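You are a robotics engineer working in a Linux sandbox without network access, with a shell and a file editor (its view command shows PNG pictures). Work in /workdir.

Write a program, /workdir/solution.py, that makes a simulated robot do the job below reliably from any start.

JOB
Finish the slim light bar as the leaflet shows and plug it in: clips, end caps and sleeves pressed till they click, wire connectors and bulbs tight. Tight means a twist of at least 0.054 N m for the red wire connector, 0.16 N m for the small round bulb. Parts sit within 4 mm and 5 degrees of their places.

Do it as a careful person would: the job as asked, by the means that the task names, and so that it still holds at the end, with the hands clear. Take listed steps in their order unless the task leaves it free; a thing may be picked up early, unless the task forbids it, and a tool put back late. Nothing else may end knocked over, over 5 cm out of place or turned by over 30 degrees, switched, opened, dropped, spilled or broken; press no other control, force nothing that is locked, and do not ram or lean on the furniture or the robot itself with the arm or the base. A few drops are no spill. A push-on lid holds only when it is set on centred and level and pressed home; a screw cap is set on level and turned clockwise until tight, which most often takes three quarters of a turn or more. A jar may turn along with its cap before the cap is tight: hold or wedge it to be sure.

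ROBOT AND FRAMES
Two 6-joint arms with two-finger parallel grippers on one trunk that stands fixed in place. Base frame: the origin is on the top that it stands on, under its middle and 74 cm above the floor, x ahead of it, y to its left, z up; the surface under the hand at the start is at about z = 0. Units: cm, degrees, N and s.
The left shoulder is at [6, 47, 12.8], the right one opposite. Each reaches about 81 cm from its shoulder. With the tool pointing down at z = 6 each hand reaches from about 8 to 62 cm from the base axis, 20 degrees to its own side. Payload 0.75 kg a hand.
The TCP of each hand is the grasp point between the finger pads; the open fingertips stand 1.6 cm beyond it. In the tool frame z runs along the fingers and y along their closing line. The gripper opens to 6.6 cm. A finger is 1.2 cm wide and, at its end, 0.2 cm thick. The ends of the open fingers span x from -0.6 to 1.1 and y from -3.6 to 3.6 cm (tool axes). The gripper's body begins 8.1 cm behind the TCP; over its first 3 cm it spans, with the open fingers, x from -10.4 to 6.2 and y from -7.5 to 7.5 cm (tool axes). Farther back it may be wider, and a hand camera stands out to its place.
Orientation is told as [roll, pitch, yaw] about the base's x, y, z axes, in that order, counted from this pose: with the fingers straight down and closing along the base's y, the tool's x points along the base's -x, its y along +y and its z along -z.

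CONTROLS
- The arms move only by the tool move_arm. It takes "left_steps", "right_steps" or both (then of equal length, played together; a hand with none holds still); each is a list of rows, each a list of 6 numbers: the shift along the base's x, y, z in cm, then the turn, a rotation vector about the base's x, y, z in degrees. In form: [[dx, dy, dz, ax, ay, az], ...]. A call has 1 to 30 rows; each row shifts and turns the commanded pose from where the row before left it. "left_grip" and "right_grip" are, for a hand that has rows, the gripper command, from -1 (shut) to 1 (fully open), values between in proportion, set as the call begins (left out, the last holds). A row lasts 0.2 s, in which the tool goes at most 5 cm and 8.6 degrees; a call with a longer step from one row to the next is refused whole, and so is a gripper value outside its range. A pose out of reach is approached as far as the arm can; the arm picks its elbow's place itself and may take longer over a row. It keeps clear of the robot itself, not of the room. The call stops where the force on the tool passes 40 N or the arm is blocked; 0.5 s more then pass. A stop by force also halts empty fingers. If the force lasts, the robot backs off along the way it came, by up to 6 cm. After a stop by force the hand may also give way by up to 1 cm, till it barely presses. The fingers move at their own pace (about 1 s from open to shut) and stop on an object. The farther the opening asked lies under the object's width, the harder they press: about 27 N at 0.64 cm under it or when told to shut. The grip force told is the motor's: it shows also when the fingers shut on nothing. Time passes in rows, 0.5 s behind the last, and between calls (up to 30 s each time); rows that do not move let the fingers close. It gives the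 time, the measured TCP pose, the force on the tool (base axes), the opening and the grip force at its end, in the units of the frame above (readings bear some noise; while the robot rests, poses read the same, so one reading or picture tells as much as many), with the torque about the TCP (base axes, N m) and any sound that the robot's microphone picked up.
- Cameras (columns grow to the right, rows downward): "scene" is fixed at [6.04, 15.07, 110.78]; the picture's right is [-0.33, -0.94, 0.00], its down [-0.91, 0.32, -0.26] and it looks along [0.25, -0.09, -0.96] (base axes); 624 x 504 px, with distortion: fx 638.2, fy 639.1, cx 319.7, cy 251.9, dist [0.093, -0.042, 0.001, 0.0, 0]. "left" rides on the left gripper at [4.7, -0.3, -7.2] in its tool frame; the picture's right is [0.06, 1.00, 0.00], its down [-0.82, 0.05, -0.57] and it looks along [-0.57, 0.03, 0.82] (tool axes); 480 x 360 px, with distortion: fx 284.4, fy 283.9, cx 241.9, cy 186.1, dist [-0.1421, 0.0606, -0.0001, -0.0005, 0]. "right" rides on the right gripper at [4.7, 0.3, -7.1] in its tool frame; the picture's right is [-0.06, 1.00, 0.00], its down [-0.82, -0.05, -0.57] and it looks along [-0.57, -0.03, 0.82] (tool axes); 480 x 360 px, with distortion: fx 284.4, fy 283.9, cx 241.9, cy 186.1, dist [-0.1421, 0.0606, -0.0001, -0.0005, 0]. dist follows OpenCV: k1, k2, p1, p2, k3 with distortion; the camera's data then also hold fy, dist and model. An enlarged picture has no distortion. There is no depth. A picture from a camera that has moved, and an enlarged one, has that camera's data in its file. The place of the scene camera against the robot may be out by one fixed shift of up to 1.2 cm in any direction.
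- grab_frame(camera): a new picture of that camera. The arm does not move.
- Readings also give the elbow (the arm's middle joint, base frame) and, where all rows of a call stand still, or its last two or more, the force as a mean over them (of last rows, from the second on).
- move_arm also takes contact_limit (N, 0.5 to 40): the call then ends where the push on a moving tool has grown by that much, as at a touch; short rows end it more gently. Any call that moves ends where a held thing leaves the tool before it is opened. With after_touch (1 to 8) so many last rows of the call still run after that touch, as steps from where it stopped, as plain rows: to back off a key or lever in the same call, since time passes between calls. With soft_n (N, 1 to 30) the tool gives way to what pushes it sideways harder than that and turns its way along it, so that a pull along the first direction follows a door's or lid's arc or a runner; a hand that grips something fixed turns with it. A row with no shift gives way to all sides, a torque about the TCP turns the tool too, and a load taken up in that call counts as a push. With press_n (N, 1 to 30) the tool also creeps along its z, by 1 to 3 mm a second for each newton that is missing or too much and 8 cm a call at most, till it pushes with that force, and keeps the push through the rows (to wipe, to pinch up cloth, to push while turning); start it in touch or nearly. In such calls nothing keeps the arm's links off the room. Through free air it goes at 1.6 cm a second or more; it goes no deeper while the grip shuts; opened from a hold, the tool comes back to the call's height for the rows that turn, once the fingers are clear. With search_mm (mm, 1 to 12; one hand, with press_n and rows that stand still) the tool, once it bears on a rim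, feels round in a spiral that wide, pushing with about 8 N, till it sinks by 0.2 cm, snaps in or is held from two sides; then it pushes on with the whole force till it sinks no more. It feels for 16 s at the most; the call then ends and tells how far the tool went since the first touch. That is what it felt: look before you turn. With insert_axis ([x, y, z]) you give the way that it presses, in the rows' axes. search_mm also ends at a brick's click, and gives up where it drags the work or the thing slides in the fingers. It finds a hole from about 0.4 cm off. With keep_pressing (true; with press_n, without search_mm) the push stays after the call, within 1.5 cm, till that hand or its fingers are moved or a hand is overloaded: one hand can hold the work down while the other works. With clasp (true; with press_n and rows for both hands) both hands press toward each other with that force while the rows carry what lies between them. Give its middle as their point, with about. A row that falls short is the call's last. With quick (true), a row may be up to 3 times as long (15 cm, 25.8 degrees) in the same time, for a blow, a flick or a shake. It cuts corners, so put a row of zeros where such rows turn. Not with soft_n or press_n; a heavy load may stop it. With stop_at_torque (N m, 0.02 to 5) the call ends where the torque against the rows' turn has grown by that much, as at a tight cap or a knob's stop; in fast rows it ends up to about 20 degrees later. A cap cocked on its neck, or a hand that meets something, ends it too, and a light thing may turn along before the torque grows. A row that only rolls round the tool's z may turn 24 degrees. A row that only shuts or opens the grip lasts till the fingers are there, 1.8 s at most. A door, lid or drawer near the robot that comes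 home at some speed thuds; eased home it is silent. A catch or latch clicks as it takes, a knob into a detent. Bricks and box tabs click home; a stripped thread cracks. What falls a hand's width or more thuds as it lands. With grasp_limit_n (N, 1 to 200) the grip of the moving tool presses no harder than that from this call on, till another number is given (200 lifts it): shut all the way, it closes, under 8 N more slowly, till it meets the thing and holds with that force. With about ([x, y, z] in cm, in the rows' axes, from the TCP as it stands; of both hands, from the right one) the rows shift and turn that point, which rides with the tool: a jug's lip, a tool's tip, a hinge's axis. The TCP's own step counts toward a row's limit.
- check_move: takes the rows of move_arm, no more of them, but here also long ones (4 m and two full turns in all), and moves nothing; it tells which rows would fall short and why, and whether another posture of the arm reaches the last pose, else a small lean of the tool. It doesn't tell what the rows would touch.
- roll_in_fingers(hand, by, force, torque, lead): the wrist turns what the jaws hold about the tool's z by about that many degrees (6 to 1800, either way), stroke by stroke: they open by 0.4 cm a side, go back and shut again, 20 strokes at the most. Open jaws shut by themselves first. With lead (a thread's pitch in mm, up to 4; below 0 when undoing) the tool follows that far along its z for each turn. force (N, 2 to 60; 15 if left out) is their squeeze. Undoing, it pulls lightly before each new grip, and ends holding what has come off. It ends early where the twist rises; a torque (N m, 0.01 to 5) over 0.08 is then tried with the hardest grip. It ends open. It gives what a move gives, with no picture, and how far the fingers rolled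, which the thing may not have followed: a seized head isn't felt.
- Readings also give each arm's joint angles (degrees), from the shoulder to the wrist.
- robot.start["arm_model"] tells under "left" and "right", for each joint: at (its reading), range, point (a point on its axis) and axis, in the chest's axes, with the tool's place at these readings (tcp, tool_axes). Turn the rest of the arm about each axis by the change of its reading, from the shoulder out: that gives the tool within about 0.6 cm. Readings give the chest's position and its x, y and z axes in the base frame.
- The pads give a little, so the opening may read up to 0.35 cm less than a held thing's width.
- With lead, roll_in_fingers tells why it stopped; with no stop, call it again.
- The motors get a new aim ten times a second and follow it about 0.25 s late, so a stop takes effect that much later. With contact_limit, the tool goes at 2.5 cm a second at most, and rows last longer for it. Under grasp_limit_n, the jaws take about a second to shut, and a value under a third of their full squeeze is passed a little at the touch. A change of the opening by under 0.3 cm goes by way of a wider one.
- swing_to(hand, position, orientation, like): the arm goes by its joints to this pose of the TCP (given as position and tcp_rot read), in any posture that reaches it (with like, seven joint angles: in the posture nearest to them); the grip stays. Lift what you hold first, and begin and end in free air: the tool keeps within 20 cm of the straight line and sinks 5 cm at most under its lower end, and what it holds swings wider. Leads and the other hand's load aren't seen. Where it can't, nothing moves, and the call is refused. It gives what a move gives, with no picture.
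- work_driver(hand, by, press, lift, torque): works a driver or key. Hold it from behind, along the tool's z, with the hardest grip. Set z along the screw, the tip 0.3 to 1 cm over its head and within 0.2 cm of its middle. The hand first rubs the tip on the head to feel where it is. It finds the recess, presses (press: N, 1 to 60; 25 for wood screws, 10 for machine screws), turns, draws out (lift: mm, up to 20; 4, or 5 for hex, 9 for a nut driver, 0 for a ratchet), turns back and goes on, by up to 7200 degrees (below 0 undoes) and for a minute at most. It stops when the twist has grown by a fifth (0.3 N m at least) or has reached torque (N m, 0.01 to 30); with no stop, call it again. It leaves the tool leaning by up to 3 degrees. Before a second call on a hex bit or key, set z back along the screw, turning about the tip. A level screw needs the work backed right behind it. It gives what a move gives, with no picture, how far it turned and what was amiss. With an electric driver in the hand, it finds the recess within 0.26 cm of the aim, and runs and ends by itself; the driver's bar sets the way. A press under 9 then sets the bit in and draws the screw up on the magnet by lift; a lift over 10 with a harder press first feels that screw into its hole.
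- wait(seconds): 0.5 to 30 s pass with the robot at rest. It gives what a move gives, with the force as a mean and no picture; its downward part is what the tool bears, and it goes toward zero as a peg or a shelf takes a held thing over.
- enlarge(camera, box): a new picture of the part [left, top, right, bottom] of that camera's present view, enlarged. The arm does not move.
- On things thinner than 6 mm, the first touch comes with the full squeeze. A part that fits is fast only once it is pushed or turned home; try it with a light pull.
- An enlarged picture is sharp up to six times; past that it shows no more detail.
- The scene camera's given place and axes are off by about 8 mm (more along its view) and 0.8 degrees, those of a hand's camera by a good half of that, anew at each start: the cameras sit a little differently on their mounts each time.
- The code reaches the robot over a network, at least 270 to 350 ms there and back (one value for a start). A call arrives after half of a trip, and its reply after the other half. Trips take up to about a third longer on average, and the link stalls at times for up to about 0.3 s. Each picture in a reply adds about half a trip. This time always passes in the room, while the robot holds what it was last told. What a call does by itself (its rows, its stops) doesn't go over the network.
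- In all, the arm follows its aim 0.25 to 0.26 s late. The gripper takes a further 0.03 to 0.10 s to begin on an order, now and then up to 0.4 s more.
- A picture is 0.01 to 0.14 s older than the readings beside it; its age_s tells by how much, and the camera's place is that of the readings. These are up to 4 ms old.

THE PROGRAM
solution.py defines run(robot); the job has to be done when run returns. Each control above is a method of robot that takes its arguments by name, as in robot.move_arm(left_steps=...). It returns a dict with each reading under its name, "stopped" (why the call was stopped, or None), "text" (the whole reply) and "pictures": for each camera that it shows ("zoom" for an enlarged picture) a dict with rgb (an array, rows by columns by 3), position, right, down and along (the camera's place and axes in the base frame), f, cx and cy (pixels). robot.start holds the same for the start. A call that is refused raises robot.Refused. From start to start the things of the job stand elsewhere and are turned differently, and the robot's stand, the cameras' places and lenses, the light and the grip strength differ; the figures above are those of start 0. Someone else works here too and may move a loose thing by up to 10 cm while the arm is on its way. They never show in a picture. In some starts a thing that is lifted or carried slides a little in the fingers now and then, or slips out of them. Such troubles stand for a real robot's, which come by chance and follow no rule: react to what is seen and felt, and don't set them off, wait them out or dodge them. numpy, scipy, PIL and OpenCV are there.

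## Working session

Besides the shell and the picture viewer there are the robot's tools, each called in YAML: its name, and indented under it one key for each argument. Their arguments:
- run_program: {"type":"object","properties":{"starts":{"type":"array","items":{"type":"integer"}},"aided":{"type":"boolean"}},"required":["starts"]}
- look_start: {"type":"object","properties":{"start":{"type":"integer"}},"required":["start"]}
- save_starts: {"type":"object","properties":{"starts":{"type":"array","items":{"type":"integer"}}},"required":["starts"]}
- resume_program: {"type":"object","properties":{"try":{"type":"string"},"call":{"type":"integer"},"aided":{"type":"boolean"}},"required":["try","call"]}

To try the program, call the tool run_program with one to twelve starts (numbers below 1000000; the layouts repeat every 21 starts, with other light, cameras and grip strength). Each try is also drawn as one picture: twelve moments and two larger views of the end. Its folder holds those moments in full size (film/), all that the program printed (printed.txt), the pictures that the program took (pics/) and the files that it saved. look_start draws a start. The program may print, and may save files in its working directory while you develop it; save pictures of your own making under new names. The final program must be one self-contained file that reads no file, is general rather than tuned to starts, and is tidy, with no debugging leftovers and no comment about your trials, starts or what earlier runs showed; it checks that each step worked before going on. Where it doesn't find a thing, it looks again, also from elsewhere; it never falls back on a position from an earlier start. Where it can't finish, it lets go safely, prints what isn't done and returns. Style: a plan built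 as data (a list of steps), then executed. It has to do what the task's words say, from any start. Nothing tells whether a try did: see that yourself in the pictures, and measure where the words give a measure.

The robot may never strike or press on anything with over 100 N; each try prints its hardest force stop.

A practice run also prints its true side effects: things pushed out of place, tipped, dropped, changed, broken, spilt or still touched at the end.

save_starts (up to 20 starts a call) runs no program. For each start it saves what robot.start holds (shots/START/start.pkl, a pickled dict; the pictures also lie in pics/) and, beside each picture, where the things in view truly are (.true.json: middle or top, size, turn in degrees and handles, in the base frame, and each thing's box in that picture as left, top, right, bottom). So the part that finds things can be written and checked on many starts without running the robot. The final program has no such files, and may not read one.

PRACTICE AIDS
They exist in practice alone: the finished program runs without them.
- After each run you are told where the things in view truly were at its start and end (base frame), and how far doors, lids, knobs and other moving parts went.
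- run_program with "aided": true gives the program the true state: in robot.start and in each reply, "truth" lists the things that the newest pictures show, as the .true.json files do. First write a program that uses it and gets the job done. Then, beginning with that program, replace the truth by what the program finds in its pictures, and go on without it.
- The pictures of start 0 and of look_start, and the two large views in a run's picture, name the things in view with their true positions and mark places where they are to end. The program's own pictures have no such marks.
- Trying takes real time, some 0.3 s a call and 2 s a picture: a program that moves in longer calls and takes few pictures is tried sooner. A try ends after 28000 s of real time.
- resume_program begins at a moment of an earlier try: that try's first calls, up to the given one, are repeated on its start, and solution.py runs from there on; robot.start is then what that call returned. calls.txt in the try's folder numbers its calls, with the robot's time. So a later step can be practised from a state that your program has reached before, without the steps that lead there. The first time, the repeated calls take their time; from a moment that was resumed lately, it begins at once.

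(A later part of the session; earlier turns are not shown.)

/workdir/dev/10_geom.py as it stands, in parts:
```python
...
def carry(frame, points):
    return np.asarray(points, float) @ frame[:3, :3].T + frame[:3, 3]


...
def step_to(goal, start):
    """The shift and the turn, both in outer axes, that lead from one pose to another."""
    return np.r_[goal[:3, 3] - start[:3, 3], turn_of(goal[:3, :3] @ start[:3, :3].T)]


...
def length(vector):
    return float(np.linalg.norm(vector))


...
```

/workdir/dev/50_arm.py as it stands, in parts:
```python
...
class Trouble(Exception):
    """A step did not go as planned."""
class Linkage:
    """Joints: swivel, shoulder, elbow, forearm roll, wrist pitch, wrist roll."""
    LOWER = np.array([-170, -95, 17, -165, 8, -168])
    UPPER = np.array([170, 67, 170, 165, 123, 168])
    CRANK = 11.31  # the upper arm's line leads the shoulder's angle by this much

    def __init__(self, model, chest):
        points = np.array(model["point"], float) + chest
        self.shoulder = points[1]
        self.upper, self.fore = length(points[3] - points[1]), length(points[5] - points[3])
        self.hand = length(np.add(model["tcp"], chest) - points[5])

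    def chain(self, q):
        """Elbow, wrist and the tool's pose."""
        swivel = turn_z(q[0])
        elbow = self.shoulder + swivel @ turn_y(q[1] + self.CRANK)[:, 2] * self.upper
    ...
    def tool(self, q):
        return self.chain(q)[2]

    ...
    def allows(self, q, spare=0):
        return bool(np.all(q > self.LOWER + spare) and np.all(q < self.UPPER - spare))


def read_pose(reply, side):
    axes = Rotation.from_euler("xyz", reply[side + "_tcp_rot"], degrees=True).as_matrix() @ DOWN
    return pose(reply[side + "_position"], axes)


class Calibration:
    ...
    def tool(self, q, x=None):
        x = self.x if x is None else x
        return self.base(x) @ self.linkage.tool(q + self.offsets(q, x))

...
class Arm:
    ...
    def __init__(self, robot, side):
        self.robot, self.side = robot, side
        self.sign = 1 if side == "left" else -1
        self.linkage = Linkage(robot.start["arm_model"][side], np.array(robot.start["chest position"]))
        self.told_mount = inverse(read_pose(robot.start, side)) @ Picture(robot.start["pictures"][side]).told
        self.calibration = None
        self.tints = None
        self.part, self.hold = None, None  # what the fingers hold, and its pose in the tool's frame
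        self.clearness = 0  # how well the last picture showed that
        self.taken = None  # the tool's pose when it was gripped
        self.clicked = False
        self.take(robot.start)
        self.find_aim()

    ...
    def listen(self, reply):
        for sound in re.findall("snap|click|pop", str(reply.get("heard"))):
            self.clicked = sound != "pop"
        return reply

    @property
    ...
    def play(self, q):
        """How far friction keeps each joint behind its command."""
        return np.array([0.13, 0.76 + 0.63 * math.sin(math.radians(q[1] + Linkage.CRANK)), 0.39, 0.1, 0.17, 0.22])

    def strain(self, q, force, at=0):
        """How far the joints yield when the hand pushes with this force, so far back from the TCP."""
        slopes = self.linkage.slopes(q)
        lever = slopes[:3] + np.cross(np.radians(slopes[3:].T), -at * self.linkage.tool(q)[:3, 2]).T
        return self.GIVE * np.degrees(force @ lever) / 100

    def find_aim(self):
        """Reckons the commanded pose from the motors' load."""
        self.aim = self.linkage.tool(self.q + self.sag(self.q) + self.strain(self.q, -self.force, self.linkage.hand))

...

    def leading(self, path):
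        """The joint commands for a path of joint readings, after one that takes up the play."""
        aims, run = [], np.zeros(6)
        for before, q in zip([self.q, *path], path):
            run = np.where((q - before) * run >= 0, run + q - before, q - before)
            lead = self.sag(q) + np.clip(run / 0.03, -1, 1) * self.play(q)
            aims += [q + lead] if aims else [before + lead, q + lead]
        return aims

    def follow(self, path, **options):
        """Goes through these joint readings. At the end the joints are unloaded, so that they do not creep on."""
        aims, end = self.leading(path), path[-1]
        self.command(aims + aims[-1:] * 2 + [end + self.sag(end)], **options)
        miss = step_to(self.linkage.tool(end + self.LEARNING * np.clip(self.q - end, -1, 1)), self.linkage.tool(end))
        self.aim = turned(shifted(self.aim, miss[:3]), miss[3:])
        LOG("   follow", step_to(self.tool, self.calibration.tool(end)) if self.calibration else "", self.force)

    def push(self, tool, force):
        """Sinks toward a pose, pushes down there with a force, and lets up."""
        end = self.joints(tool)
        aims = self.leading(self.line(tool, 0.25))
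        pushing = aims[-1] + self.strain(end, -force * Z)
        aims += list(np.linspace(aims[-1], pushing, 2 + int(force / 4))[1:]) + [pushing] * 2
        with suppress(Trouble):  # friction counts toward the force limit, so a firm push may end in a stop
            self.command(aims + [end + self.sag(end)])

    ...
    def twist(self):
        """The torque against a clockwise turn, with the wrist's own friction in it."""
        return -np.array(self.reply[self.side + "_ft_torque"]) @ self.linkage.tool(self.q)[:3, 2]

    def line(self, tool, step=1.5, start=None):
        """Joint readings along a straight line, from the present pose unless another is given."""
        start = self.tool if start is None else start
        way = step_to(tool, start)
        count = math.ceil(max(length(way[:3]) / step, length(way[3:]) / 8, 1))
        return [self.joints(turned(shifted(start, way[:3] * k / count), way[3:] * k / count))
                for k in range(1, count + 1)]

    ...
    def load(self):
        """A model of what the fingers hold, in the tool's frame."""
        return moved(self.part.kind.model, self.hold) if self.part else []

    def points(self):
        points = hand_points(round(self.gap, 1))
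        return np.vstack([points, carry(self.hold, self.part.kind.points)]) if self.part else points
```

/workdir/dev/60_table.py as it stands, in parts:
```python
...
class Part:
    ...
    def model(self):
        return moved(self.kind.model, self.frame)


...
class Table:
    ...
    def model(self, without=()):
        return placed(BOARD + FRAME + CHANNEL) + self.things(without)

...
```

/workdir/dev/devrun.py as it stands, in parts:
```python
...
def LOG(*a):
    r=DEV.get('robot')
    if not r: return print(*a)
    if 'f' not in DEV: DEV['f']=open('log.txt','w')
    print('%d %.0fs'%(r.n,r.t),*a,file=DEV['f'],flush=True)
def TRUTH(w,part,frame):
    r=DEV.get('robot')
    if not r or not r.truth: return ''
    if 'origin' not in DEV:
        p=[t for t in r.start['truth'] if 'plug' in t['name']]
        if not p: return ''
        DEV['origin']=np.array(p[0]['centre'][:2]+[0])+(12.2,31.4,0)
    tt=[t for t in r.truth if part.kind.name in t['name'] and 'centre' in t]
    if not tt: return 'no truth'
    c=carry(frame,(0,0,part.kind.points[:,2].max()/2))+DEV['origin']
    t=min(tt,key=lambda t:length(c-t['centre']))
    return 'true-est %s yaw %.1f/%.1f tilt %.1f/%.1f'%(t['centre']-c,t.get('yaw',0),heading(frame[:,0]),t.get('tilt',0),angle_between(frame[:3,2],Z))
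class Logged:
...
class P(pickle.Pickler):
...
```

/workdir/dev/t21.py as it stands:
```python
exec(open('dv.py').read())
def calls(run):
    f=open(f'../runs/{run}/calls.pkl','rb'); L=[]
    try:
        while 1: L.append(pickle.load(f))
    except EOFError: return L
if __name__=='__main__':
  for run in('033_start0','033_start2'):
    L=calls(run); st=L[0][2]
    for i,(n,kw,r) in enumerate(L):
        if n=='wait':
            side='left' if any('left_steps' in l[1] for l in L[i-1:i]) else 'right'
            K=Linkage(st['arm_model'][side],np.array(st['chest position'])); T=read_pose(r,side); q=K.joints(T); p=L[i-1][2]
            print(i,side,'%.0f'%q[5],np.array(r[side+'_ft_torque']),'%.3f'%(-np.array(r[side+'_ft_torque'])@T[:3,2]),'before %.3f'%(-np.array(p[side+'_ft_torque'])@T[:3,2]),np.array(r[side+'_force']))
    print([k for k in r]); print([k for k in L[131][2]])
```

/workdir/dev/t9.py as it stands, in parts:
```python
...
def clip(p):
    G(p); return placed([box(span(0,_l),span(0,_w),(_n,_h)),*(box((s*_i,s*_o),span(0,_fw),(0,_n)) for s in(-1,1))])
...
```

```bash
cd /workdir/runs; for s in 3 4 9 1; do echo == $s; grep -E "STEP|twist|grip |gauge|TROUBLE" 036_start$s/log.txt | awk '/STEP 11/{p=1} /STEP 13/{p=0} p' | sed -e 's/true-est//' -e 's/tilt.*//' | cut -c1-120; done | head -150
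```

```text
== 3
395 883s STEP 11 bulb [  0.   -17.25   6.2 ] real 1154
427 962s    gauge 0.87/35/1.0 [ 0.    0.    0.03 -0.05  0.06  0.  ]  [-0.01  0.04 -0.08] yaw -135.0/-0.0 
431 970s grip 5.01 7.6 [-0.17 -0.09 -0.13]  [-0.1  -0.05  0.05] yaw -135.0/-60.0 
433 980s    twist 300 0.025 4.96 [-0.   -0.12 -0.29]  [-0.1   0.05 -0.24] yaw -74.0/-60.0 
437 989s grip 5.05 7.1 [-0.01  0.   -0.07]  [-0.1  -0.05 -0.24] yaw -73.0/-60.0 
439 998s    twist 600 0.076 4.98 [-0.    0.   -0.31]  [-0.1  -0.05 -0.54] yaw -12.0/-60.0 
443 1008s grip 5.08 7.7 [0.03 0.01 0.18]  [-0.1  -0.05 -0.54] yaw -13.0/-60.0 
444 1012s    twist 715 0.104 5.08 [-0.02 -0.04 -0.08]  [-0.1  -0.05 -0.74] yaw -126.0/-60.0 
445 1013s    twist 727 0.166 5.06 [-0.   -0.05 -0.19]  [-0.1  -0.05 -0.74] yaw -134.0/-60.0 
446 1015s    twist 739 0.217 4.9 [-0.05 -0.04 -0.45]  [-0.1  -0.05 -0.74] yaw -136.0/-60.0 
450 1023s grip 5.07 7.6 [ 0.02  0.   -0.  ]  [-0.1  -0.05 -0.74] yaw -136.0/-60.0 
451 1024s    twist 751 0.231 5.06 [-0.05 -0.03 -0.13]  [-0.1  -0.05 -0.74] yaw -139.0/-60.0 
452 1026s    twist 763 0.037 4.93 [-0.13 -0.01 -0.39]  [-0.1  -0.05 -0.74] yaw -140.0/-60.0 
453 1028s    twist 775 0.202 4.9 [-0.25  0.01 -0.55]  [-0.1  -0.05 -0.74] yaw -140.0/-60.0 
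457 1035s grip 5.11 7.3 [-0.05 -0.04  0.14]  [-0.1  -0.05 -0.74] yaw -140.0/-60.0 
458 1036s    twist 787 0.196 5.08 [-0.11 -0.03 -0.21]  [-0.1  -0.05 -0.74] yaw -140.0/-60.0 
459 1038s    twist 799 0.153 4.91 [-0.14 -0.03 -0.51]  [-0.1  -0.05 -0.74] yaw -140.0/-60.0 
463 1045s grip 5.06 7.6 [-0.   -0.01 -0.07]  [-0.1  -0.05 -0.74] yaw -140.0/-60.0 
464 1046s    twist 811 0.154 5.01 [-0.01 -0.03 -0.29]  [-0.1  -0.05 -0.74] yaw -140.0/-60.0 
465 1048s    twist 823 0.14 4.94 [-0.09 -0.02 -0.48]  [-0.1  -0.05 -0.74] yaw -140.0/-60.0 
466 1050s    twist 835 0.243 4.88 [-0.22  0.02 -0.6 ]  [-0.1  -0.05 -0.74] yaw -141.0/-60.0 
470 1057s grip 5.08 7.4 [0.09 0.02 0.01]  [-0.1  -0.05 -0.74] yaw -141.0/-60.0 
471 1058s    twist 847 0.145 4.98 [-0.   -0.02 -0.37]  [-0.1  -0.05 -0.74] yaw -141.0/-60.0 
472 1061s    twist 859 0.154 4.84 [-0.12 -0.04 -0.6 ]  [-0.1  -0.05 -0.74] yaw -141.0/-60.0 
472 1061s TROUBLE the bulb did not get tight
476 1068s    gauge 0.87/35/0.8 [ 0.    0.   -0.69 -0.01  0.06  0.  ]  [-0.11 -0.05 -0.06] yaw -141.0/-0.0 
480 1077s grip 5.08 7.3 [0.05 0.01 0.08]  [-0.1  -0.05 -0.74] yaw -141.0/-60.0 
481 1078s    twist 698 0.265 5.08 [-0.03 -0.01 -0.06]  [-0.1  -0.05 -0.74] yaw -141.0/-60.0 
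482 1080s    twist 710 0.165 5.04 [-0.05 -0.   -0.25]  [-0.1  -0.05 -0.74] yaw -141.0/-60.0 
483 1082s    twist 722 0.226 4.97 [-0.11  0.01 -0.4 ]  [-0.1  -0.05 -0.74] yaw -141.0/-60.0 
486 1086s    gauge 0.88/37/1.0 [ 0.01 -0.   -0.71  0.12  0.17  0.  ]  [-0.12 -0.04 -0.03] yaw -141.0/0.0 
486 1086s STEP 12 bulb [ 0.   -5.75  6.2 ] real 1378
520 1160s    gauge 0.83/33/1.0 [ 0.   -0.01 -0.    0.14  0.01  0.  ]  [-0.   -0.04 -0.04] yaw -105.0/0.0 
524 1169s grip 5.1 8.3 [ 0.04 -0.02  0.08]  [ 0.   -0.05  0.05] yaw -105.0/-60.0 
526 1178s    twist 300 0.03 4.82 [ 0.   -0.01 -0.62]  [-0.1   0.05 -0.24] yaw -43.0/-60.0 
530 1187s grip 5.07 7.5 [-0.02  0.02  0.1 ]  [-0.1   0.05 -0.24] yaw -43.0/-60.0 
532 1196s    twist 600 0.045 5.02 [-0.03  0.02 -0.28]  [-0.1   0.05 -0.54] yaw 19.0/-60.0 
536 1206s grip 4.99 7.2 [-0.05  0.22 -0.18]  [-0.1   0.05 -0.54] yaw 19.0/-60.0 
537 1210s    twist 715 0.144 4.99 [ 0.12 -0.07 -0.22]  [-0.1   0.05 -0.74] yaw -95.0/-60.0 
538 1211s    twist 727 0.237 4.99 [ 0.08 -0.09 -0.25]  [-0.1   0.05 -0.74] yaw -105.0/-60.0 
539 1213s    twist 739 0.112 4.88 [-0.06  0.04 -0.43]  [-0.1   0.05 -0.74] yaw -108.0/-60.0 
540 1215s    twist 751 0.118 4.8 [-0.04  0.05 -0.7 ]  [-0.1   0.05 -0.74] yaw -108.0/-60.0 
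544 1222s grip 5.06 7.4 [-0.02 -0.09  0.05]  [-0.1   0.05 -0.74] yaw -108.0/-60.0 
545 1224s    twist 763 0.13 5.02 [-0.05 -0.02 -0.25]  [-0.1   0.05 -0.74] yaw -108.0/-60.0 
546 1226s    twist 775 0.194 4.92 [ 0.02  0.16 -0.39]  [-0.1   0.05 -0.74] yaw -109.0/-60.0 
547 1228s    twist 787 0.196 4.86 [ 0.05  0.2  -0.53]  [-0.1   0.05 -0.74] yaw -109.0/-60.0 
551 1235s grip 5.07 7.3 [-0.06  0.02  0.11]  [-0.1   0.05 -0.74] yaw -109.0/-60.0 
552 1236s    twist 799 0.19 5.06 [-0.05  0.02 -0.02]  [-0.1   0.05 -0.74] yaw -111.0/-60.0 
553 1238s    twist 811 0.151 4.98 [-0.03  0.08 -0.24]  [-0.1   0.05 -0.74] yaw -111.0/-60.0 
554 1240s    twist 823 0.194 4.91 [ 0.01  0.16 -0.44]  [-0.1   0.05 -0.74] yaw -111.0/-60.0 
555 1241s    twist 835 0.229 4.88 [ 0.15  0.28 -0.53]  [-0.1   0.05 -0.74] yaw -111.0/-60.0 
559 1247s grip 5.1 7.6 [-0.05 -0.01  0.12]  [-0.1   0.05 -0.74] yaw -111.0/-60.0 
560 1249s    twist 847 0.238 5.07 [-0.06  0.1  -0.12]  [-0.1   0.05 -0.74] yaw -112.0/-60.0 
563 1252s    gauge 0.82/34/0.9 [-0.01 -0.   -0.67  0.07 -0.14 -0.  ]  [-0.09  0.06 -0.07] yaw -112.0/-0.0 
== 4
474 1053s STEP 11 bulb [  0.   -17.25   6.2 ] real 1340
526 1179s    gauge 0.87/36/1.0 [ 0.01 -0.   -0.01  0.06  0.15  0.  ]  [-0.02  0.06 -0.04] yaw -165.0/0.0 
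530 1188s grip 5.08 8.4 [0.05 0.08 0.06]  [0.   0.05 0.05] yaw -165.0/45.0 
532 1197s    twist 300 0.061 4.92 [ 0.03 -0.01 -0.4 ]  [-0.1   0.05 -0.24] yaw -103.0/45.0 
536 1205s grip 5.05 8.1 [-0.01 -0.06 -0.07]  [-0.1  -0.05 -0.24] yaw -103.0/45.0 
538 1214s    twist 600 0.031 5.02 [ 0.02 -0.06 -0.19]  [-0.1  -0.05 -0.54] yaw -42.0/45.0 
542 1223s grip 5.06 8.0 [ 0.02 -0.03 -0.06]  [-0.1  -0.05 -0.54] yaw -41.0/45.0 
543 1227s    twist 715 0.089 5.06 [-0.01 -0.05 -0.11]  [-0.1  -0.05 -0.74] yaw -155.0/45.0 
544 1229s    twist 727 0.28 5.04 [-0.02 -0.06 -0.12]  [-0.1  -0.05 -0.74] yaw -166.0/45.0 
545 1230s    twist 739 0.249 5.01 [-0.02 -0.08 -0.19]  [-0.1  -0.05 -0.74] yaw -171.0/45.0 
546 1231s    twist 751 0.22 5.01 [-0.03 -0.07 -0.31]  [-0.1  -0.05 -0.74] yaw -171.0/45.0 
549 1235s    gauge 0.81/35/1.0 [-0.   -0.01 -0.73  0.2  -0.05 -0.  ]  [-0.09 -0.03 -0.02] yaw -171.0/-0.0 
549 1235s STEP 12 bulb [ 0.   -5.75  6.2 ] real 1520
579 1306s    gauge 0.85/35/1.1 [-0.01 -0.    0.01  0.12 -0.21 -0.  ]  [-0.08 -0.04 -0.05] yaw 144.0/-0.0 
583 1315s grip 5.03 7.9 [-0.05 -0.05 -0.08]  [-0.1  -0.05  0.05] yaw 144.0/-60.0 
585 1324s    twist 300 0.081 4.86 [-0.03 -0.07 -0.55]  [-0.1  -0.05 -0.24] yaw -153.0/-60.0 
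589 1333s grip 5.06 7.9 [-0.07 -0.03 -0.1 ]  [-0.1  -0.05 -0.24] yaw -153.0/-60.0 
591 1342s    twist 600 0.082 4.82 [-0.03 -0.13 -0.59]  [-0.1  -0.05 -0.54] yaw -91.0/-60.0 
595 1351s grip 5.02 8.5 [ 0.04 -0.01 -0.15]  [-0.1  -0.05 -0.54] yaw -91.0/-60.0 
596 1355s    twist 715 0.1 5.01 [-0.02 -0.12 -0.18]  [-0.1  -0.05 -0.74] yaw 155.0/-60.0 
597 1356s    twist 727 0.22 5.01 [-0.02 -0.13 -0.25]  [-0.1  -0.05 -0.74] yaw 146.0/-60.0 
598 1358s    twist 739 0.24 4.98 [-0.04 -0.11 -0.32]  [-0.1  -0.05 -0.74] yaw 140.0/-60.0 
599 1359s    twist 751 0.18 4.95 [-0.06 -0.12 -0.44]  [-0.1  -0.05 -0.74] yaw 140.0/-60.0 
600 1361s    twist 763 0.201 4.87 [-0.08 -0.11 -0.59]  [-0.1  -0.05 -0.74] yaw 138.0/-60.0 
601 1362s    twist 775 0.231 4.82 [-0.15 -0.16 -0.72]  [-0.1  -0.05 -0.74] yaw 138.0/-60.0 
605 1370s grip 5.08 7.4 [ 0.04 -0.02 -0.09]  [-0.1  -0.05 -0.74] yaw 138.0/-60.0 
606 1371s    twist 787 0.211 5.02 [ 0.04 -0.05 -0.29]  [-0.1  -0.05 -0.74] yaw 138.0/-60.0 
607 1373s    twist 799 0.17 4.97 [-0.09 -0.08 -0.45]  [-0.1  -0.05 -0.74] yaw 138.0/-60.0 
608 1374s    twist 811 0.241 4.88 [-0.13 -0.04 -0.54]  [-0.1  -0.05 -0.74] yaw 138.0/-60.0 
612 1381s grip 5.08 9.2 [ 0.05 -0.    0.29]  [-0.1  -0.05 -0.74] yaw 138.0/-60.0 
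613 1383s    twist 823 0.099 5.14 [-0.06 -0.05 -0.01]  [-0.1  -0.05 -0.74] yaw 137.0/-60.0 
614 1384s    twist 835 0.201 5.01 [-0.11 -0.05 -0.33]  [-0.1  -0.05 -0.74] yaw 137.0/-60.0 
615 1386s    twist 847 0.063 4.9 [-0.17 -0.03 -0.5 ]  [-0.1  -0.05 -0.74] yaw 137.0/-60.0 
619 1393s grip 5.05 7.3 [-0.09 -0.08 -0.08]  [-0.1  -0.05 -0.74] yaw 137.0/-60.0 
620 1395s    twist 859 0.228 5.01 [-0.08 -0.09 -0.31]  [-0.1  -0.05 -0.74] yaw 137.0/-60.0 
621 1396s    twist 871 0.179 4.96 [-0.12 -0.08 -0.46]  [-0.1  -0.05 -0.74] yaw 137.0/-60.0 
622 1398s    twist 883 0.211 4.85 [-0.14 -0.03 -0.65]  [-0.1  -0.05 -0.74] yaw 137.0/-60.0 
626 1405s grip 5.07 8.8 [-0.01 -0.01 -0.02]  [-0.1  -0.05 -0.74] yaw 137.0/-60.0 
627 1406s    twist 895 0.26 5.04 [-0.02 -0.04 -0.15]  [-0.1  -0.05 -0.74] yaw 136.0/-60.0 
630 1410s    gauge 0.90/39/1.0 [ 0.01 -0.01 -0.7   0.13  0.14  0.  ]  [-0.11 -0.04 -0.05] yaw 136.0/0.0 
== 9
501 1206s STEP 11 bulb [  0.   -17.25   6.2 ] real 1703
529 1270s    gauge 0.79/33/1.0 [ 0.01 -0.    0.01  0.05  0.13  0.  ]  [-0.01  0.06 -0.05] yaw -90.0/0.0 
533 1280s grip 5.02 7.3 [ 0.01 -0.04 -0.13]  [ 0.    0.05 -0.04] yaw -90.0/45.0 
535 1289s    twist 300 -0.021 4.85 [ 0.02 -0.04 -0.54]  [ 0.    0.05 -0.34] yaw -28.0/45.0 
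539 1298s grip 5.06 8.2 [0.19 0.01 0.04]  [ 0.    0.05 -0.34] yaw -27.0/45.0 
541 1308s    twist 600 -0.002 4.89 [-0.01  0.03 -0.4 ]  [-0.1  -0.05 -0.64] yaw 36.0/45.0 
545 1318s grip 5.07 8.3 [-0.02 -0.06  0.15]  [-0.1  -0.05 -0.64] yaw 36.0/45.0 
546 1322s    twist 715 0.169 5.04 [-0.03 -0.05 -0.18]  [-0.1  -0.05 -0.74] yaw -74.0/45.0 
547 1323s    twist 727 0.171 4.98 [-0.06 -0.12 -0.33]  [-0.1  -0.05 -0.74] yaw -74.0/45.0 
548 1324s    twist 739 0.14 4.87 [-0.09 -0.17 -0.53]  [-0.1  -0.05 -0.74] yaw -75.0/45.0 
552 1332s grip 5.09 7.8 [ 0.1  -0.02  0.3 ]  [-0.1   0.05 -0.74] yaw -75.0/45.0 
553 1333s    twist 751 0.12 5.03 [ 0.03 -0.06 -0.12]  [-0.1  -0.05 -0.74] yaw -75.0/45.0 
554 1335s    twist 763 0.11 4.88 [-0.16 -0.04 -0.47]  [-0.1  -0.05 -0.74] yaw -76.0/45.0 
558 1342s grip 5.05 7.8 [ 0.01 -0.03  0.05]  [-0.1   0.05 -0.74] yaw -76.0/45.0 
559 1343s    twist 775 0.111 4.92 [-0.13 -0.03 -0.4 ]  [-0.1  -0.05 -0.74] yaw -76.0/45.0 
560 1345s    twist 787 0.131 4.8 [-0.19 -0.03 -0.66]  [-0.1  -0.05 -0.74] yaw -76.0/45.0 
564 1352s grip 4.95 7.4 [-0.05 -0.05 -0.25]  [-0.1  -0.05 -0.74] yaw -76.0/45.0 
565 1354s    twist 799 0.169 4.92 [-0.11 -0.06 -0.5 ]  [-0.1  -0.05 -0.74] yaw -76.0/45.0 
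566 1355s    twist 811 0.209 4.78 [-0.25 -0.02 -0.62]  [-0.1  -0.05 -0.74] yaw -78.0/45.0 
570 1362s grip 5.05 8.1 [-0.08 -0.08  0.02]  [-0.1  -0.05 -0.74] yaw -78.0/45.0 
571 1364s    twist 823 0.079 4.91 [-0.11 -0.07 -0.47]  [-0.1  -0.05 -0.74] yaw -78.0/45.0 
572 1365s    twist 835 0.189 4.84 [-0.26 -0.01 -0.6 ]  [-0.1  -0.05 -0.74] yaw -78.0/45.0 
572 1365s TROUBLE the bulb did not get tight
576 1372s    gauge 0.83/34/1.0 [ 0.01 -0.   -0.69  0.11  0.18  0.  ]  [-0.12 -0.04 -0.05] yaw -78.0/0.0 
580 1382s grip 5.05 7.2 [ 0.02  0.   -0.04]  [-0.1  -0.05 -0.74] yaw -78.0/45.0 
581 1383s    twist 703 0.08 5.02 [-0.1  -0.03 -0.28]  [-0.1  -0.05 -0.74] yaw -78.0/45.0 
582 1384s    twist 715 0.24 4.91 [-0.25  0.01 -0.39]  [-0.1  -0.05 -0.74] yaw -78.0/45.0 
583 1386s    twist 727 0.22 4.86 [-0.35  0.11 -0.52]  [-0.1  -0.05 -0.74] yaw -78.0/45.0 
587 1392s grip 5.07 8.9 [0.11 0.   0.34]  [-0.1  -0.05 -0.74] yaw -78.0/45.0 
588 1394s    twist 739 0.08 5.03 [ 0.01 -0.03 -0.25]  [-0.1  -0.05 -0.74] yaw -79.0/45.0 
589 1396s    twist 751 0.169 4.86 [-0.16 -0.01 -0.55]  [-0.1  -0.05 -0.74] yaw -79.0/45.0 
593 1402s grip 5.03 8.0 [-0.13 -0.05 -0.07]  [-0.1  -0.05 -0.74] yaw -79.0/45.0 
594 1404s    twist 763 0.12 4.88 [-0.19 -0.02 -0.49]  [-0.1  -0.05 -0.74] yaw -79.0/45.0 
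595 1405s    twist 775 0.22 4.84 [-0.29  0.02 -0.6 ]  [-0.1  -0.05 -0.74] yaw -80.0/45.0 
599 1412s grip 5.01 7.5 [ 0.08 -0.    0.05]  [-0.1  -0.05 -0.74] yaw -79.0/45.0 
600 1414s    twist 787 0.04 4.92 [ 0.06 -0.   -0.46]  [-0.1  -0.05 -0.74] yaw -80.0/45.0 
601 1415s    twist 799 0.18 4.81 [-0.06 -0.   -0.61]  [-0.1  -0.05 -0.74] yaw -80.0/45.0 
605 1422s grip 5.05 7.6 [-0.01 -0.03 -0.06]  [-0.1  -0.05 -0.74] yaw -80.0/45.0 
606 1424s    twist 811 0.139 4.93 [-0.18 -0.04 -0.39]  [-0.1  -0.05 -0.74] yaw -80.0/45.0 
607 1425s    twist 823 0.179 4.88 [-0.23  0.01 -0.6 ]  [-0.1  -0.05 -0.74] yaw -80.0/45.0 
611 1432s grip 5.05 7.8 [-0.03 -0.02 -0.01]  [-0.1  -0.05 -0.74] yaw -80.0/45.0 
612 1434s    twist 835 0.09 4.87 [-0.1  -0.03 -0.47]  [-0.1  -0.05 -0.74] yaw -80.0/45.0 
616 1441s grip 5.04 7.5 [-0.11 -0.05 -0.04]  [-0.1  -0.05 -0.74] yaw -80.0/45.0 
617 1443s    twist 847 0.1 4.76 [-0.14 -0.04 -0.63]  [-0.1  -0.05 -0.74] yaw -80.0/45.0 
617 1443s TROUBLE the bulb did not get tight
621 1451s    gauge 0.86/35/1.0 [ 0.01 -0.   -0.69  0.1   0.19  0.  ]  [-0.12 -0.04 -0.05] yaw -80.0/0.0 
625 1460s grip 5.06 8.3 [-0.04 -0.03  0.12]  [-0.1  -0.05 -0.74] yaw -80.0/45.0 
626 1462s    twist 706 0.169 5.05 [-0.05 -0.01 -0.13]  [-0.1  -0.05 -0.74] yaw -80.0/45.0 
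627 1463s    twist 718 0.18 4.96 [-0.1   0.   -0.36]  [-0.1  -0.05 -0.74] yaw -80.0/45.0 
628 1465s    twist 730 0.22 4.91 [-0.14  0.02 -0.45]  [-0.1  -0.05 -0.74] yaw -80.0/45.0 
629 1466s    twist 742 0.22 4.89 [-0.2  0.1 -0.5]  [-0.1  -0.05 -0.74] yaw -80.0/45.0 
633 1473s grip 5.08 8.6 [ 0.   -0.03  0.12]  [-0.1  -0.05 -0.74] yaw -80.0/45.0 
634 1474s    twist 754 0.139 5.02 [-0.08 -0.03 -0.2 ]  [-0.1  -0.05 -0.74] yaw -80.0/45.0 
```

```bash
cd /workdir/dev; cat > t28.py <<'E'
exec(open('dv.py').read())
from scipy.optimize import minimize
bad,Q,W,TT=pickle.load(open('chk_all.pkl','rb'))
def seg(P,c,z0,z1): 
    return np.sqrt(((P[...,:2]-c)**2).sum(-1)+(P[...,2]-np.clip(P[...,2],z0,z1))**2)
def clear(x,T,n):
    S=x[:4*n].reshape(n,4); P=np.concatenate([np.einsum('nij,kj->nki',T[:,:3,:3],S[:,:3]*(1,s,1))+T[:,None,:3,3] for s in(1,-1)],1); r=np.tile(S[:,3],2); p=x[4*n:]
    return (np.minimum.reduce([seg(P,(6,-47),-9,p[0])-10,seg(P,(0,0),-9,p[1])-p[2],seg(P,(0,0),-9,90)-p[3],seg(P,(6,-47),-9,p[4])-p[5]])-r).min(1)
rng=np.random.default_rng(0)
for n in(3,4):
  best=None
  for it in range(4):
    x0=np.r_[np.array([[0.2,3.4,-1.6,3.9],[0,3.3,-7.4,6.2],[-10,0,-11.6,3],[0,0,-16,4]])[:n].ravel()+rng.normal(size=4*n)*.7,2.3,5,5,2,14,3]
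    f=lambda x:np.minimum(np.logaddexp(0,np.where(bad,1,-1)*clear(x,TT,n)/0.25),12).sum()+0.002*(x[:4*n].reshape(n,4)[:,:2]**2).sum()
    r=minimize(f,x0,method='L-BFGS-B')
    if best is None or r.fun<best.fun: best=r
  c=clear(best.x,TT,n); print(n,best.fun,((c<0)!=bad).sum()); print(best.x[:4*n].reshape(n,4),best.x[4*n:])
  for m in(TT[:,1,3]<-15,TT[:,1,3]>=-15): print('max clear of bad',np.sort(c[bad&m])[-8:],'min of good',np.sort(c[~bad&m])[:5])
E
python3 t28.py
```

```text
3 211.36739990532394 77
[[  0.19   3.41  -3.37   4.91]
 [ -0.28   2.25 -10.56   7.04]
 [ -9.77   0.45 -11.96   3.38]] [ 2.39  6.01  2.37 -1.41 15.82  1.69]
max clear of bad [0.66 0.76 0.82 0.86 0.91 1.03 1.5  1.69] min of good [-1.17 -0.99 -0.9  -0.87 -0.73]
max clear of bad [0.1  0.15 0.56 0.61 0.62 0.75 2.68 3.47] min of good [-1.24 -1.11 -0.97 -0.67 -0.58]
4 182.3606513271331 73
[[  0.18   3.45  -1.77   3.94]
 [  0.03   3.72  -7.32   5.91]
 [ -8.37   0.   -11.91   4.54]
 [  0.1    0.   -15.26   6.69]] [ 2.51  4.27  3.09 -1.1  10.92  4.22]
max clear of bad [0.61 0.72 0.75 0.8  0.92 0.93 1.   1.15] min of good [-1.42 -1.11 -1.02 -0.94 -0.89]
max clear of bad [0.1  0.17 0.31 0.32 0.39 0.61 1.37 1.82] min of good [-1.63 -0.56 -0.15 -0.11 -0.07]
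```

```bash
cd /workdir/dev; python3 - <<'E'
import re
def sub(f,a,b,n=1):
    s=open(f).read(); assert s.count(a)>=1,(f,a); open(f,'w').write(s.replace(a,b) if n==0 else s.replace(a,b,n))
# arm
sub('50_arm.py','''    CRANK = 11.31  # the upper arm's line leads the shoulder's angle by this much
''','''    CRANK = 11.31  # the upper arm's line leads the shoulder's angle by this much
    BALLS = np.array([(0.2, 3.45, -1.8, 3.9), (0.2, -3.45, -1.8, 3.9), (0, 3.7, -7.3, 5.9), (0, -3.7, -7.3, 5.9),
                      (-8.4, 0, -11.9, 4.5), (0, 0, -15.3, 6.7)])  # the hand, as the robot keeps it clear of itself
''')
sub('50_arm.py','''        self.hand = length(np.add(model["tcp"], chest) - points[5])
''','''        self.hand = length(np.add(model["tcp"], chest) - points[5])
        self.posts = np.array([(*self.shoulder[:2], 2.5, 10), (*self.shoulder[:2], 10.9, 4.2), (0, 0, 4.3, 3.1)])
''')
sub('50_arm.py','''        return bool(np.all(q > self.LOWER + spare) and np.all(q < self.UPPER - spare))
''','''        return bool(np.all(q > self.LOWER + spare) and np.all(q < self.UPPER - spare))

    def clearance(self, q):
        """How much nearer the robot lets the hand come to the arm's foot or to the trunk."""
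        ways = carry(self.tool(q), self.BALLS[:, :3])[:, None] - self.posts[:, :3]
        ways[..., 2] = ways[..., 2].clip(0)
        return (np.linalg.norm(ways, axis=2) - self.BALLS[:, 3:] - self.posts[:, 3]).min()
''')
sub('50_arm.py','''    def leading(self, path):
        """The joint commands for a path of joint readings, after one that takes up the play."""''','''    def leading(self, path, strain=0):
        """The joint commands for a path of joint readings, after one that takes up the play."""''')
sub('50_arm.py','np.clip(run / 0.03, -1, 1)','np.clip((run + strain) / 0.03, -1, 1)')
sub('50_arm.py','''        miss = step_to(self.linkage.tool(end + self.LEARNING''','''        if np.abs(self.q - end).max() > 4 or length(self.tool_read()[:3, 3] - self.linkage.tool(end)[:3, 3]) > 2.5:
            LOG("   short", self.q - end)
            self.find_aim()
            raise Trouble("the arm did not get where it was sent")
        miss = step_to(self.linkage.tool(end + self.LEARNING''')
sub('50_arm.py','self.tool_read()','self.linkage.tool(self.q)')
sub('50_arm.py','''        aims = self.leading(self.line(tool, 0.25))
        pushing = aims[-1] + self.strain(end, -force * Z)
''','''        strain = self.strain(end, -force * Z)
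        aims = self.leading(self.line(tool, 0.25), strain)
        pushing = aims[-1] + strain
''')
sub('50_arm.py','''        self.clicked = False
''','''        self.shunned = []  # poses of the tool at which a grasp has failed
        self.sounds = []  # of latches: True where one took, False where one let go
''')
sub('50_arm.py','''        for sound in re.findall("snap|click|pop", str(reply.get("heard"))):
            self.clicked = sound != "pop"
        return reply
''','''        self.sounds += [sound != "pop" for sound in re.findall("snap|click|pop", str(reply.get("heard")))]
        return reply

    @property
    def clicked(self):
        return self.sounds[-1:] == [True]
''')
E
grep -n "sounds\|clicked" *.py | grep "^[0-9]"; python3 - <<'E'
import re,numpy as np,pickle
exec(open('/workdir/dev/t21.py').read().split("if __name__")[0].replace("'dv.py'","'/workdir/dev/dv.py'"))
E
grep -h "follow" ../runs/036_start1/log.txt | awk '$1==207||$1==144||$1==333||$1==105'; awk '$1>=95 && $1<=110' ../runs/036_start1/log.txt | cut -c1-170
```

```text
50_arm.py:163:        self.sounds = []  # of latches: True where one took, False where one let go
50_arm.py:174:        self.sounds += [sound != "pop" for sound in re.findall("snap|click|pop", str(reply.get("heard")))]
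50_arm.py:178:    def clicked(self):
50_arm.py:179:        return self.sounds[-1:] == [True]
70_job.py:278:        level, arm.clicked = 0, False
70_job.py:283:            LOG("push", step.pushes[level], step_to(arm.held, goal), arm.force, arm.clicked)
70_job.py:284:            if step.clicks and arm.clicked:
70_job.py:307:                if step.clicks and not arm.clicked:
105 297s    follow [ 0.07 -0.15  1.1  -1.09 -0.36  0.12] [ 0.1 -2.   5.5]
144 361s    follow [-0.1   0.2  -1.41  0.67  1.29 -0.11] [-0.6 -2.4 -1.7]
207 470s    follow [-0.15  0.27 -1.65  1.02  1.48 -0.44] [-2.1 -0.5  0. ]
333 691s    follow [-0.04  0.24 -1.2   0.76  0.95 -0.09] [ 0.9  0.2 -2.2]
95 277s    follow [-0.03  0.08 -0.04  0.09  0.06 -0.08] [-0.1  1.9 -3. ]
96 279s    follow [ 0.04 -0.06  0.03 -0.01 -0.16  0.04] [ 1.4 -6.1  0.6]
97 280s    gripped 2.29 32.0 [ 0.02 -0.06  0.04  0.07 -0.1   0.04]
98 282s    follow [-0.13  0.01 -0.16  0.22  0.07 -0.28] [-0.9  0.5 -3.5]
99 282s    bar 0.77/231/0.4 [-0.01  0.01  0.02 -0.03  0.04  0.05]
99 282s    feel narrow 0.73 wide 0.74 [-0.01  0.01 -0.02  0.01 -0.28  0.37]
99 282s    feel 0.73/62/0.2 [-0.    0.01 -0.02 -0.05  0.13  0.12] true-est [-0.13  0.07  0.09] yaw -55.0/-144.4 tilt 0.0/0.9
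99 282s poise 0.3 [  0.     0.     2.33   0.     0.   180.  ]
101 291s    follow [-0.02  0.02 -0.08  0.    0.34  0.33] [-0.8  1.4 -3.1]
102 291s    bar 0.74/559/0.3 [-0.01  0.   -0.02  0.03 -0.03 -0.01]
102 291s    feel 0.73/60/0.3 [-0.01  0.    0.01 -0.2  -0.08 -0.06] true-est [-0.06  0.08  0.08] yaw -90.0/-179.6 tilt 1.0/0.1
103 294s       >> move_arm {'heard': 'snap'}
103 294s    follow [ 0.02 -0.02  0.28 -0.24 -0.07  0.25] [ 0.3  0.1 -0.9]
104 294s    bar 0.76/482/0.5 [-0.    0.   -0.   -0.1   0.02 -0.02]
104 294s    feel 0.76/62/0.8 [ 0.05  0.   -0.03 -0.06  1.35 -0.31] true-est [-0.02 -0.    0.08] yaw -90.0/-179.4 tilt 1.0/1.0
105 297s    follow [ 0.07 -0.15  1.1  -1.09 -0.36  0.12] [ 0.1 -2.   5.5]
106 297s    bar 0.75/536/0.4 [-0.01  0.02  0.01 -0.04 -0.02  0.02]
106 297s    feel 0.69/56/0.1 [-0.    0.   -0.    0.01 -0.03 -0.08] true-est [ 0.03 -0.03  0.07] yaw -90.0/-179.8 tilt 3.0/1.2
106 297s poised [ 0.08 -0.19  1.85 -1.16 -0.36  0.22] [-64.27  44.67  52.63  -5.01  69.52  25.3 ]
107 300s push 0 [ 0.09 -0.21  1.84 -0.66 -0.35 -0.09] [-2.5  4.4  3.7] False
108 300s    bar 0.75/529/0.4 [-0.01  0.01  0.01  0.04  0.06 -0.03]
108 300s    feel 0.69/56/0.2 [-0.01 -0.    0.    0.04 -0.26 -0.04] true-est [ 0.02 -0.01  0.07] yaw -91.0/179.9 tilt 2.0/0.9
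108 300s felt [ 0.08 -0.2   1.85 -0.88 -0.24 -0.08]
109 304s push 4 [ 0.08 -0.22  1.83 -0.78 -0.24 -0.08] [  8.7 -19.6  11.6] False
110 304s    bar 0.75/528/0.6 [ 0.    0.    0.02 -0.05 -0.06  0.07]
110 304s    feel 0.69/55/0.1 [ 0.   -0.   -0.    0.03 -0.03 -0.03] true-est [0.02 0.   0.07] yaw -91.0/-180.0 tilt 2.0/0.9
110 304s felt [ 0.09 -0.22  1.85 -0.87 -0.26  0.01]
```

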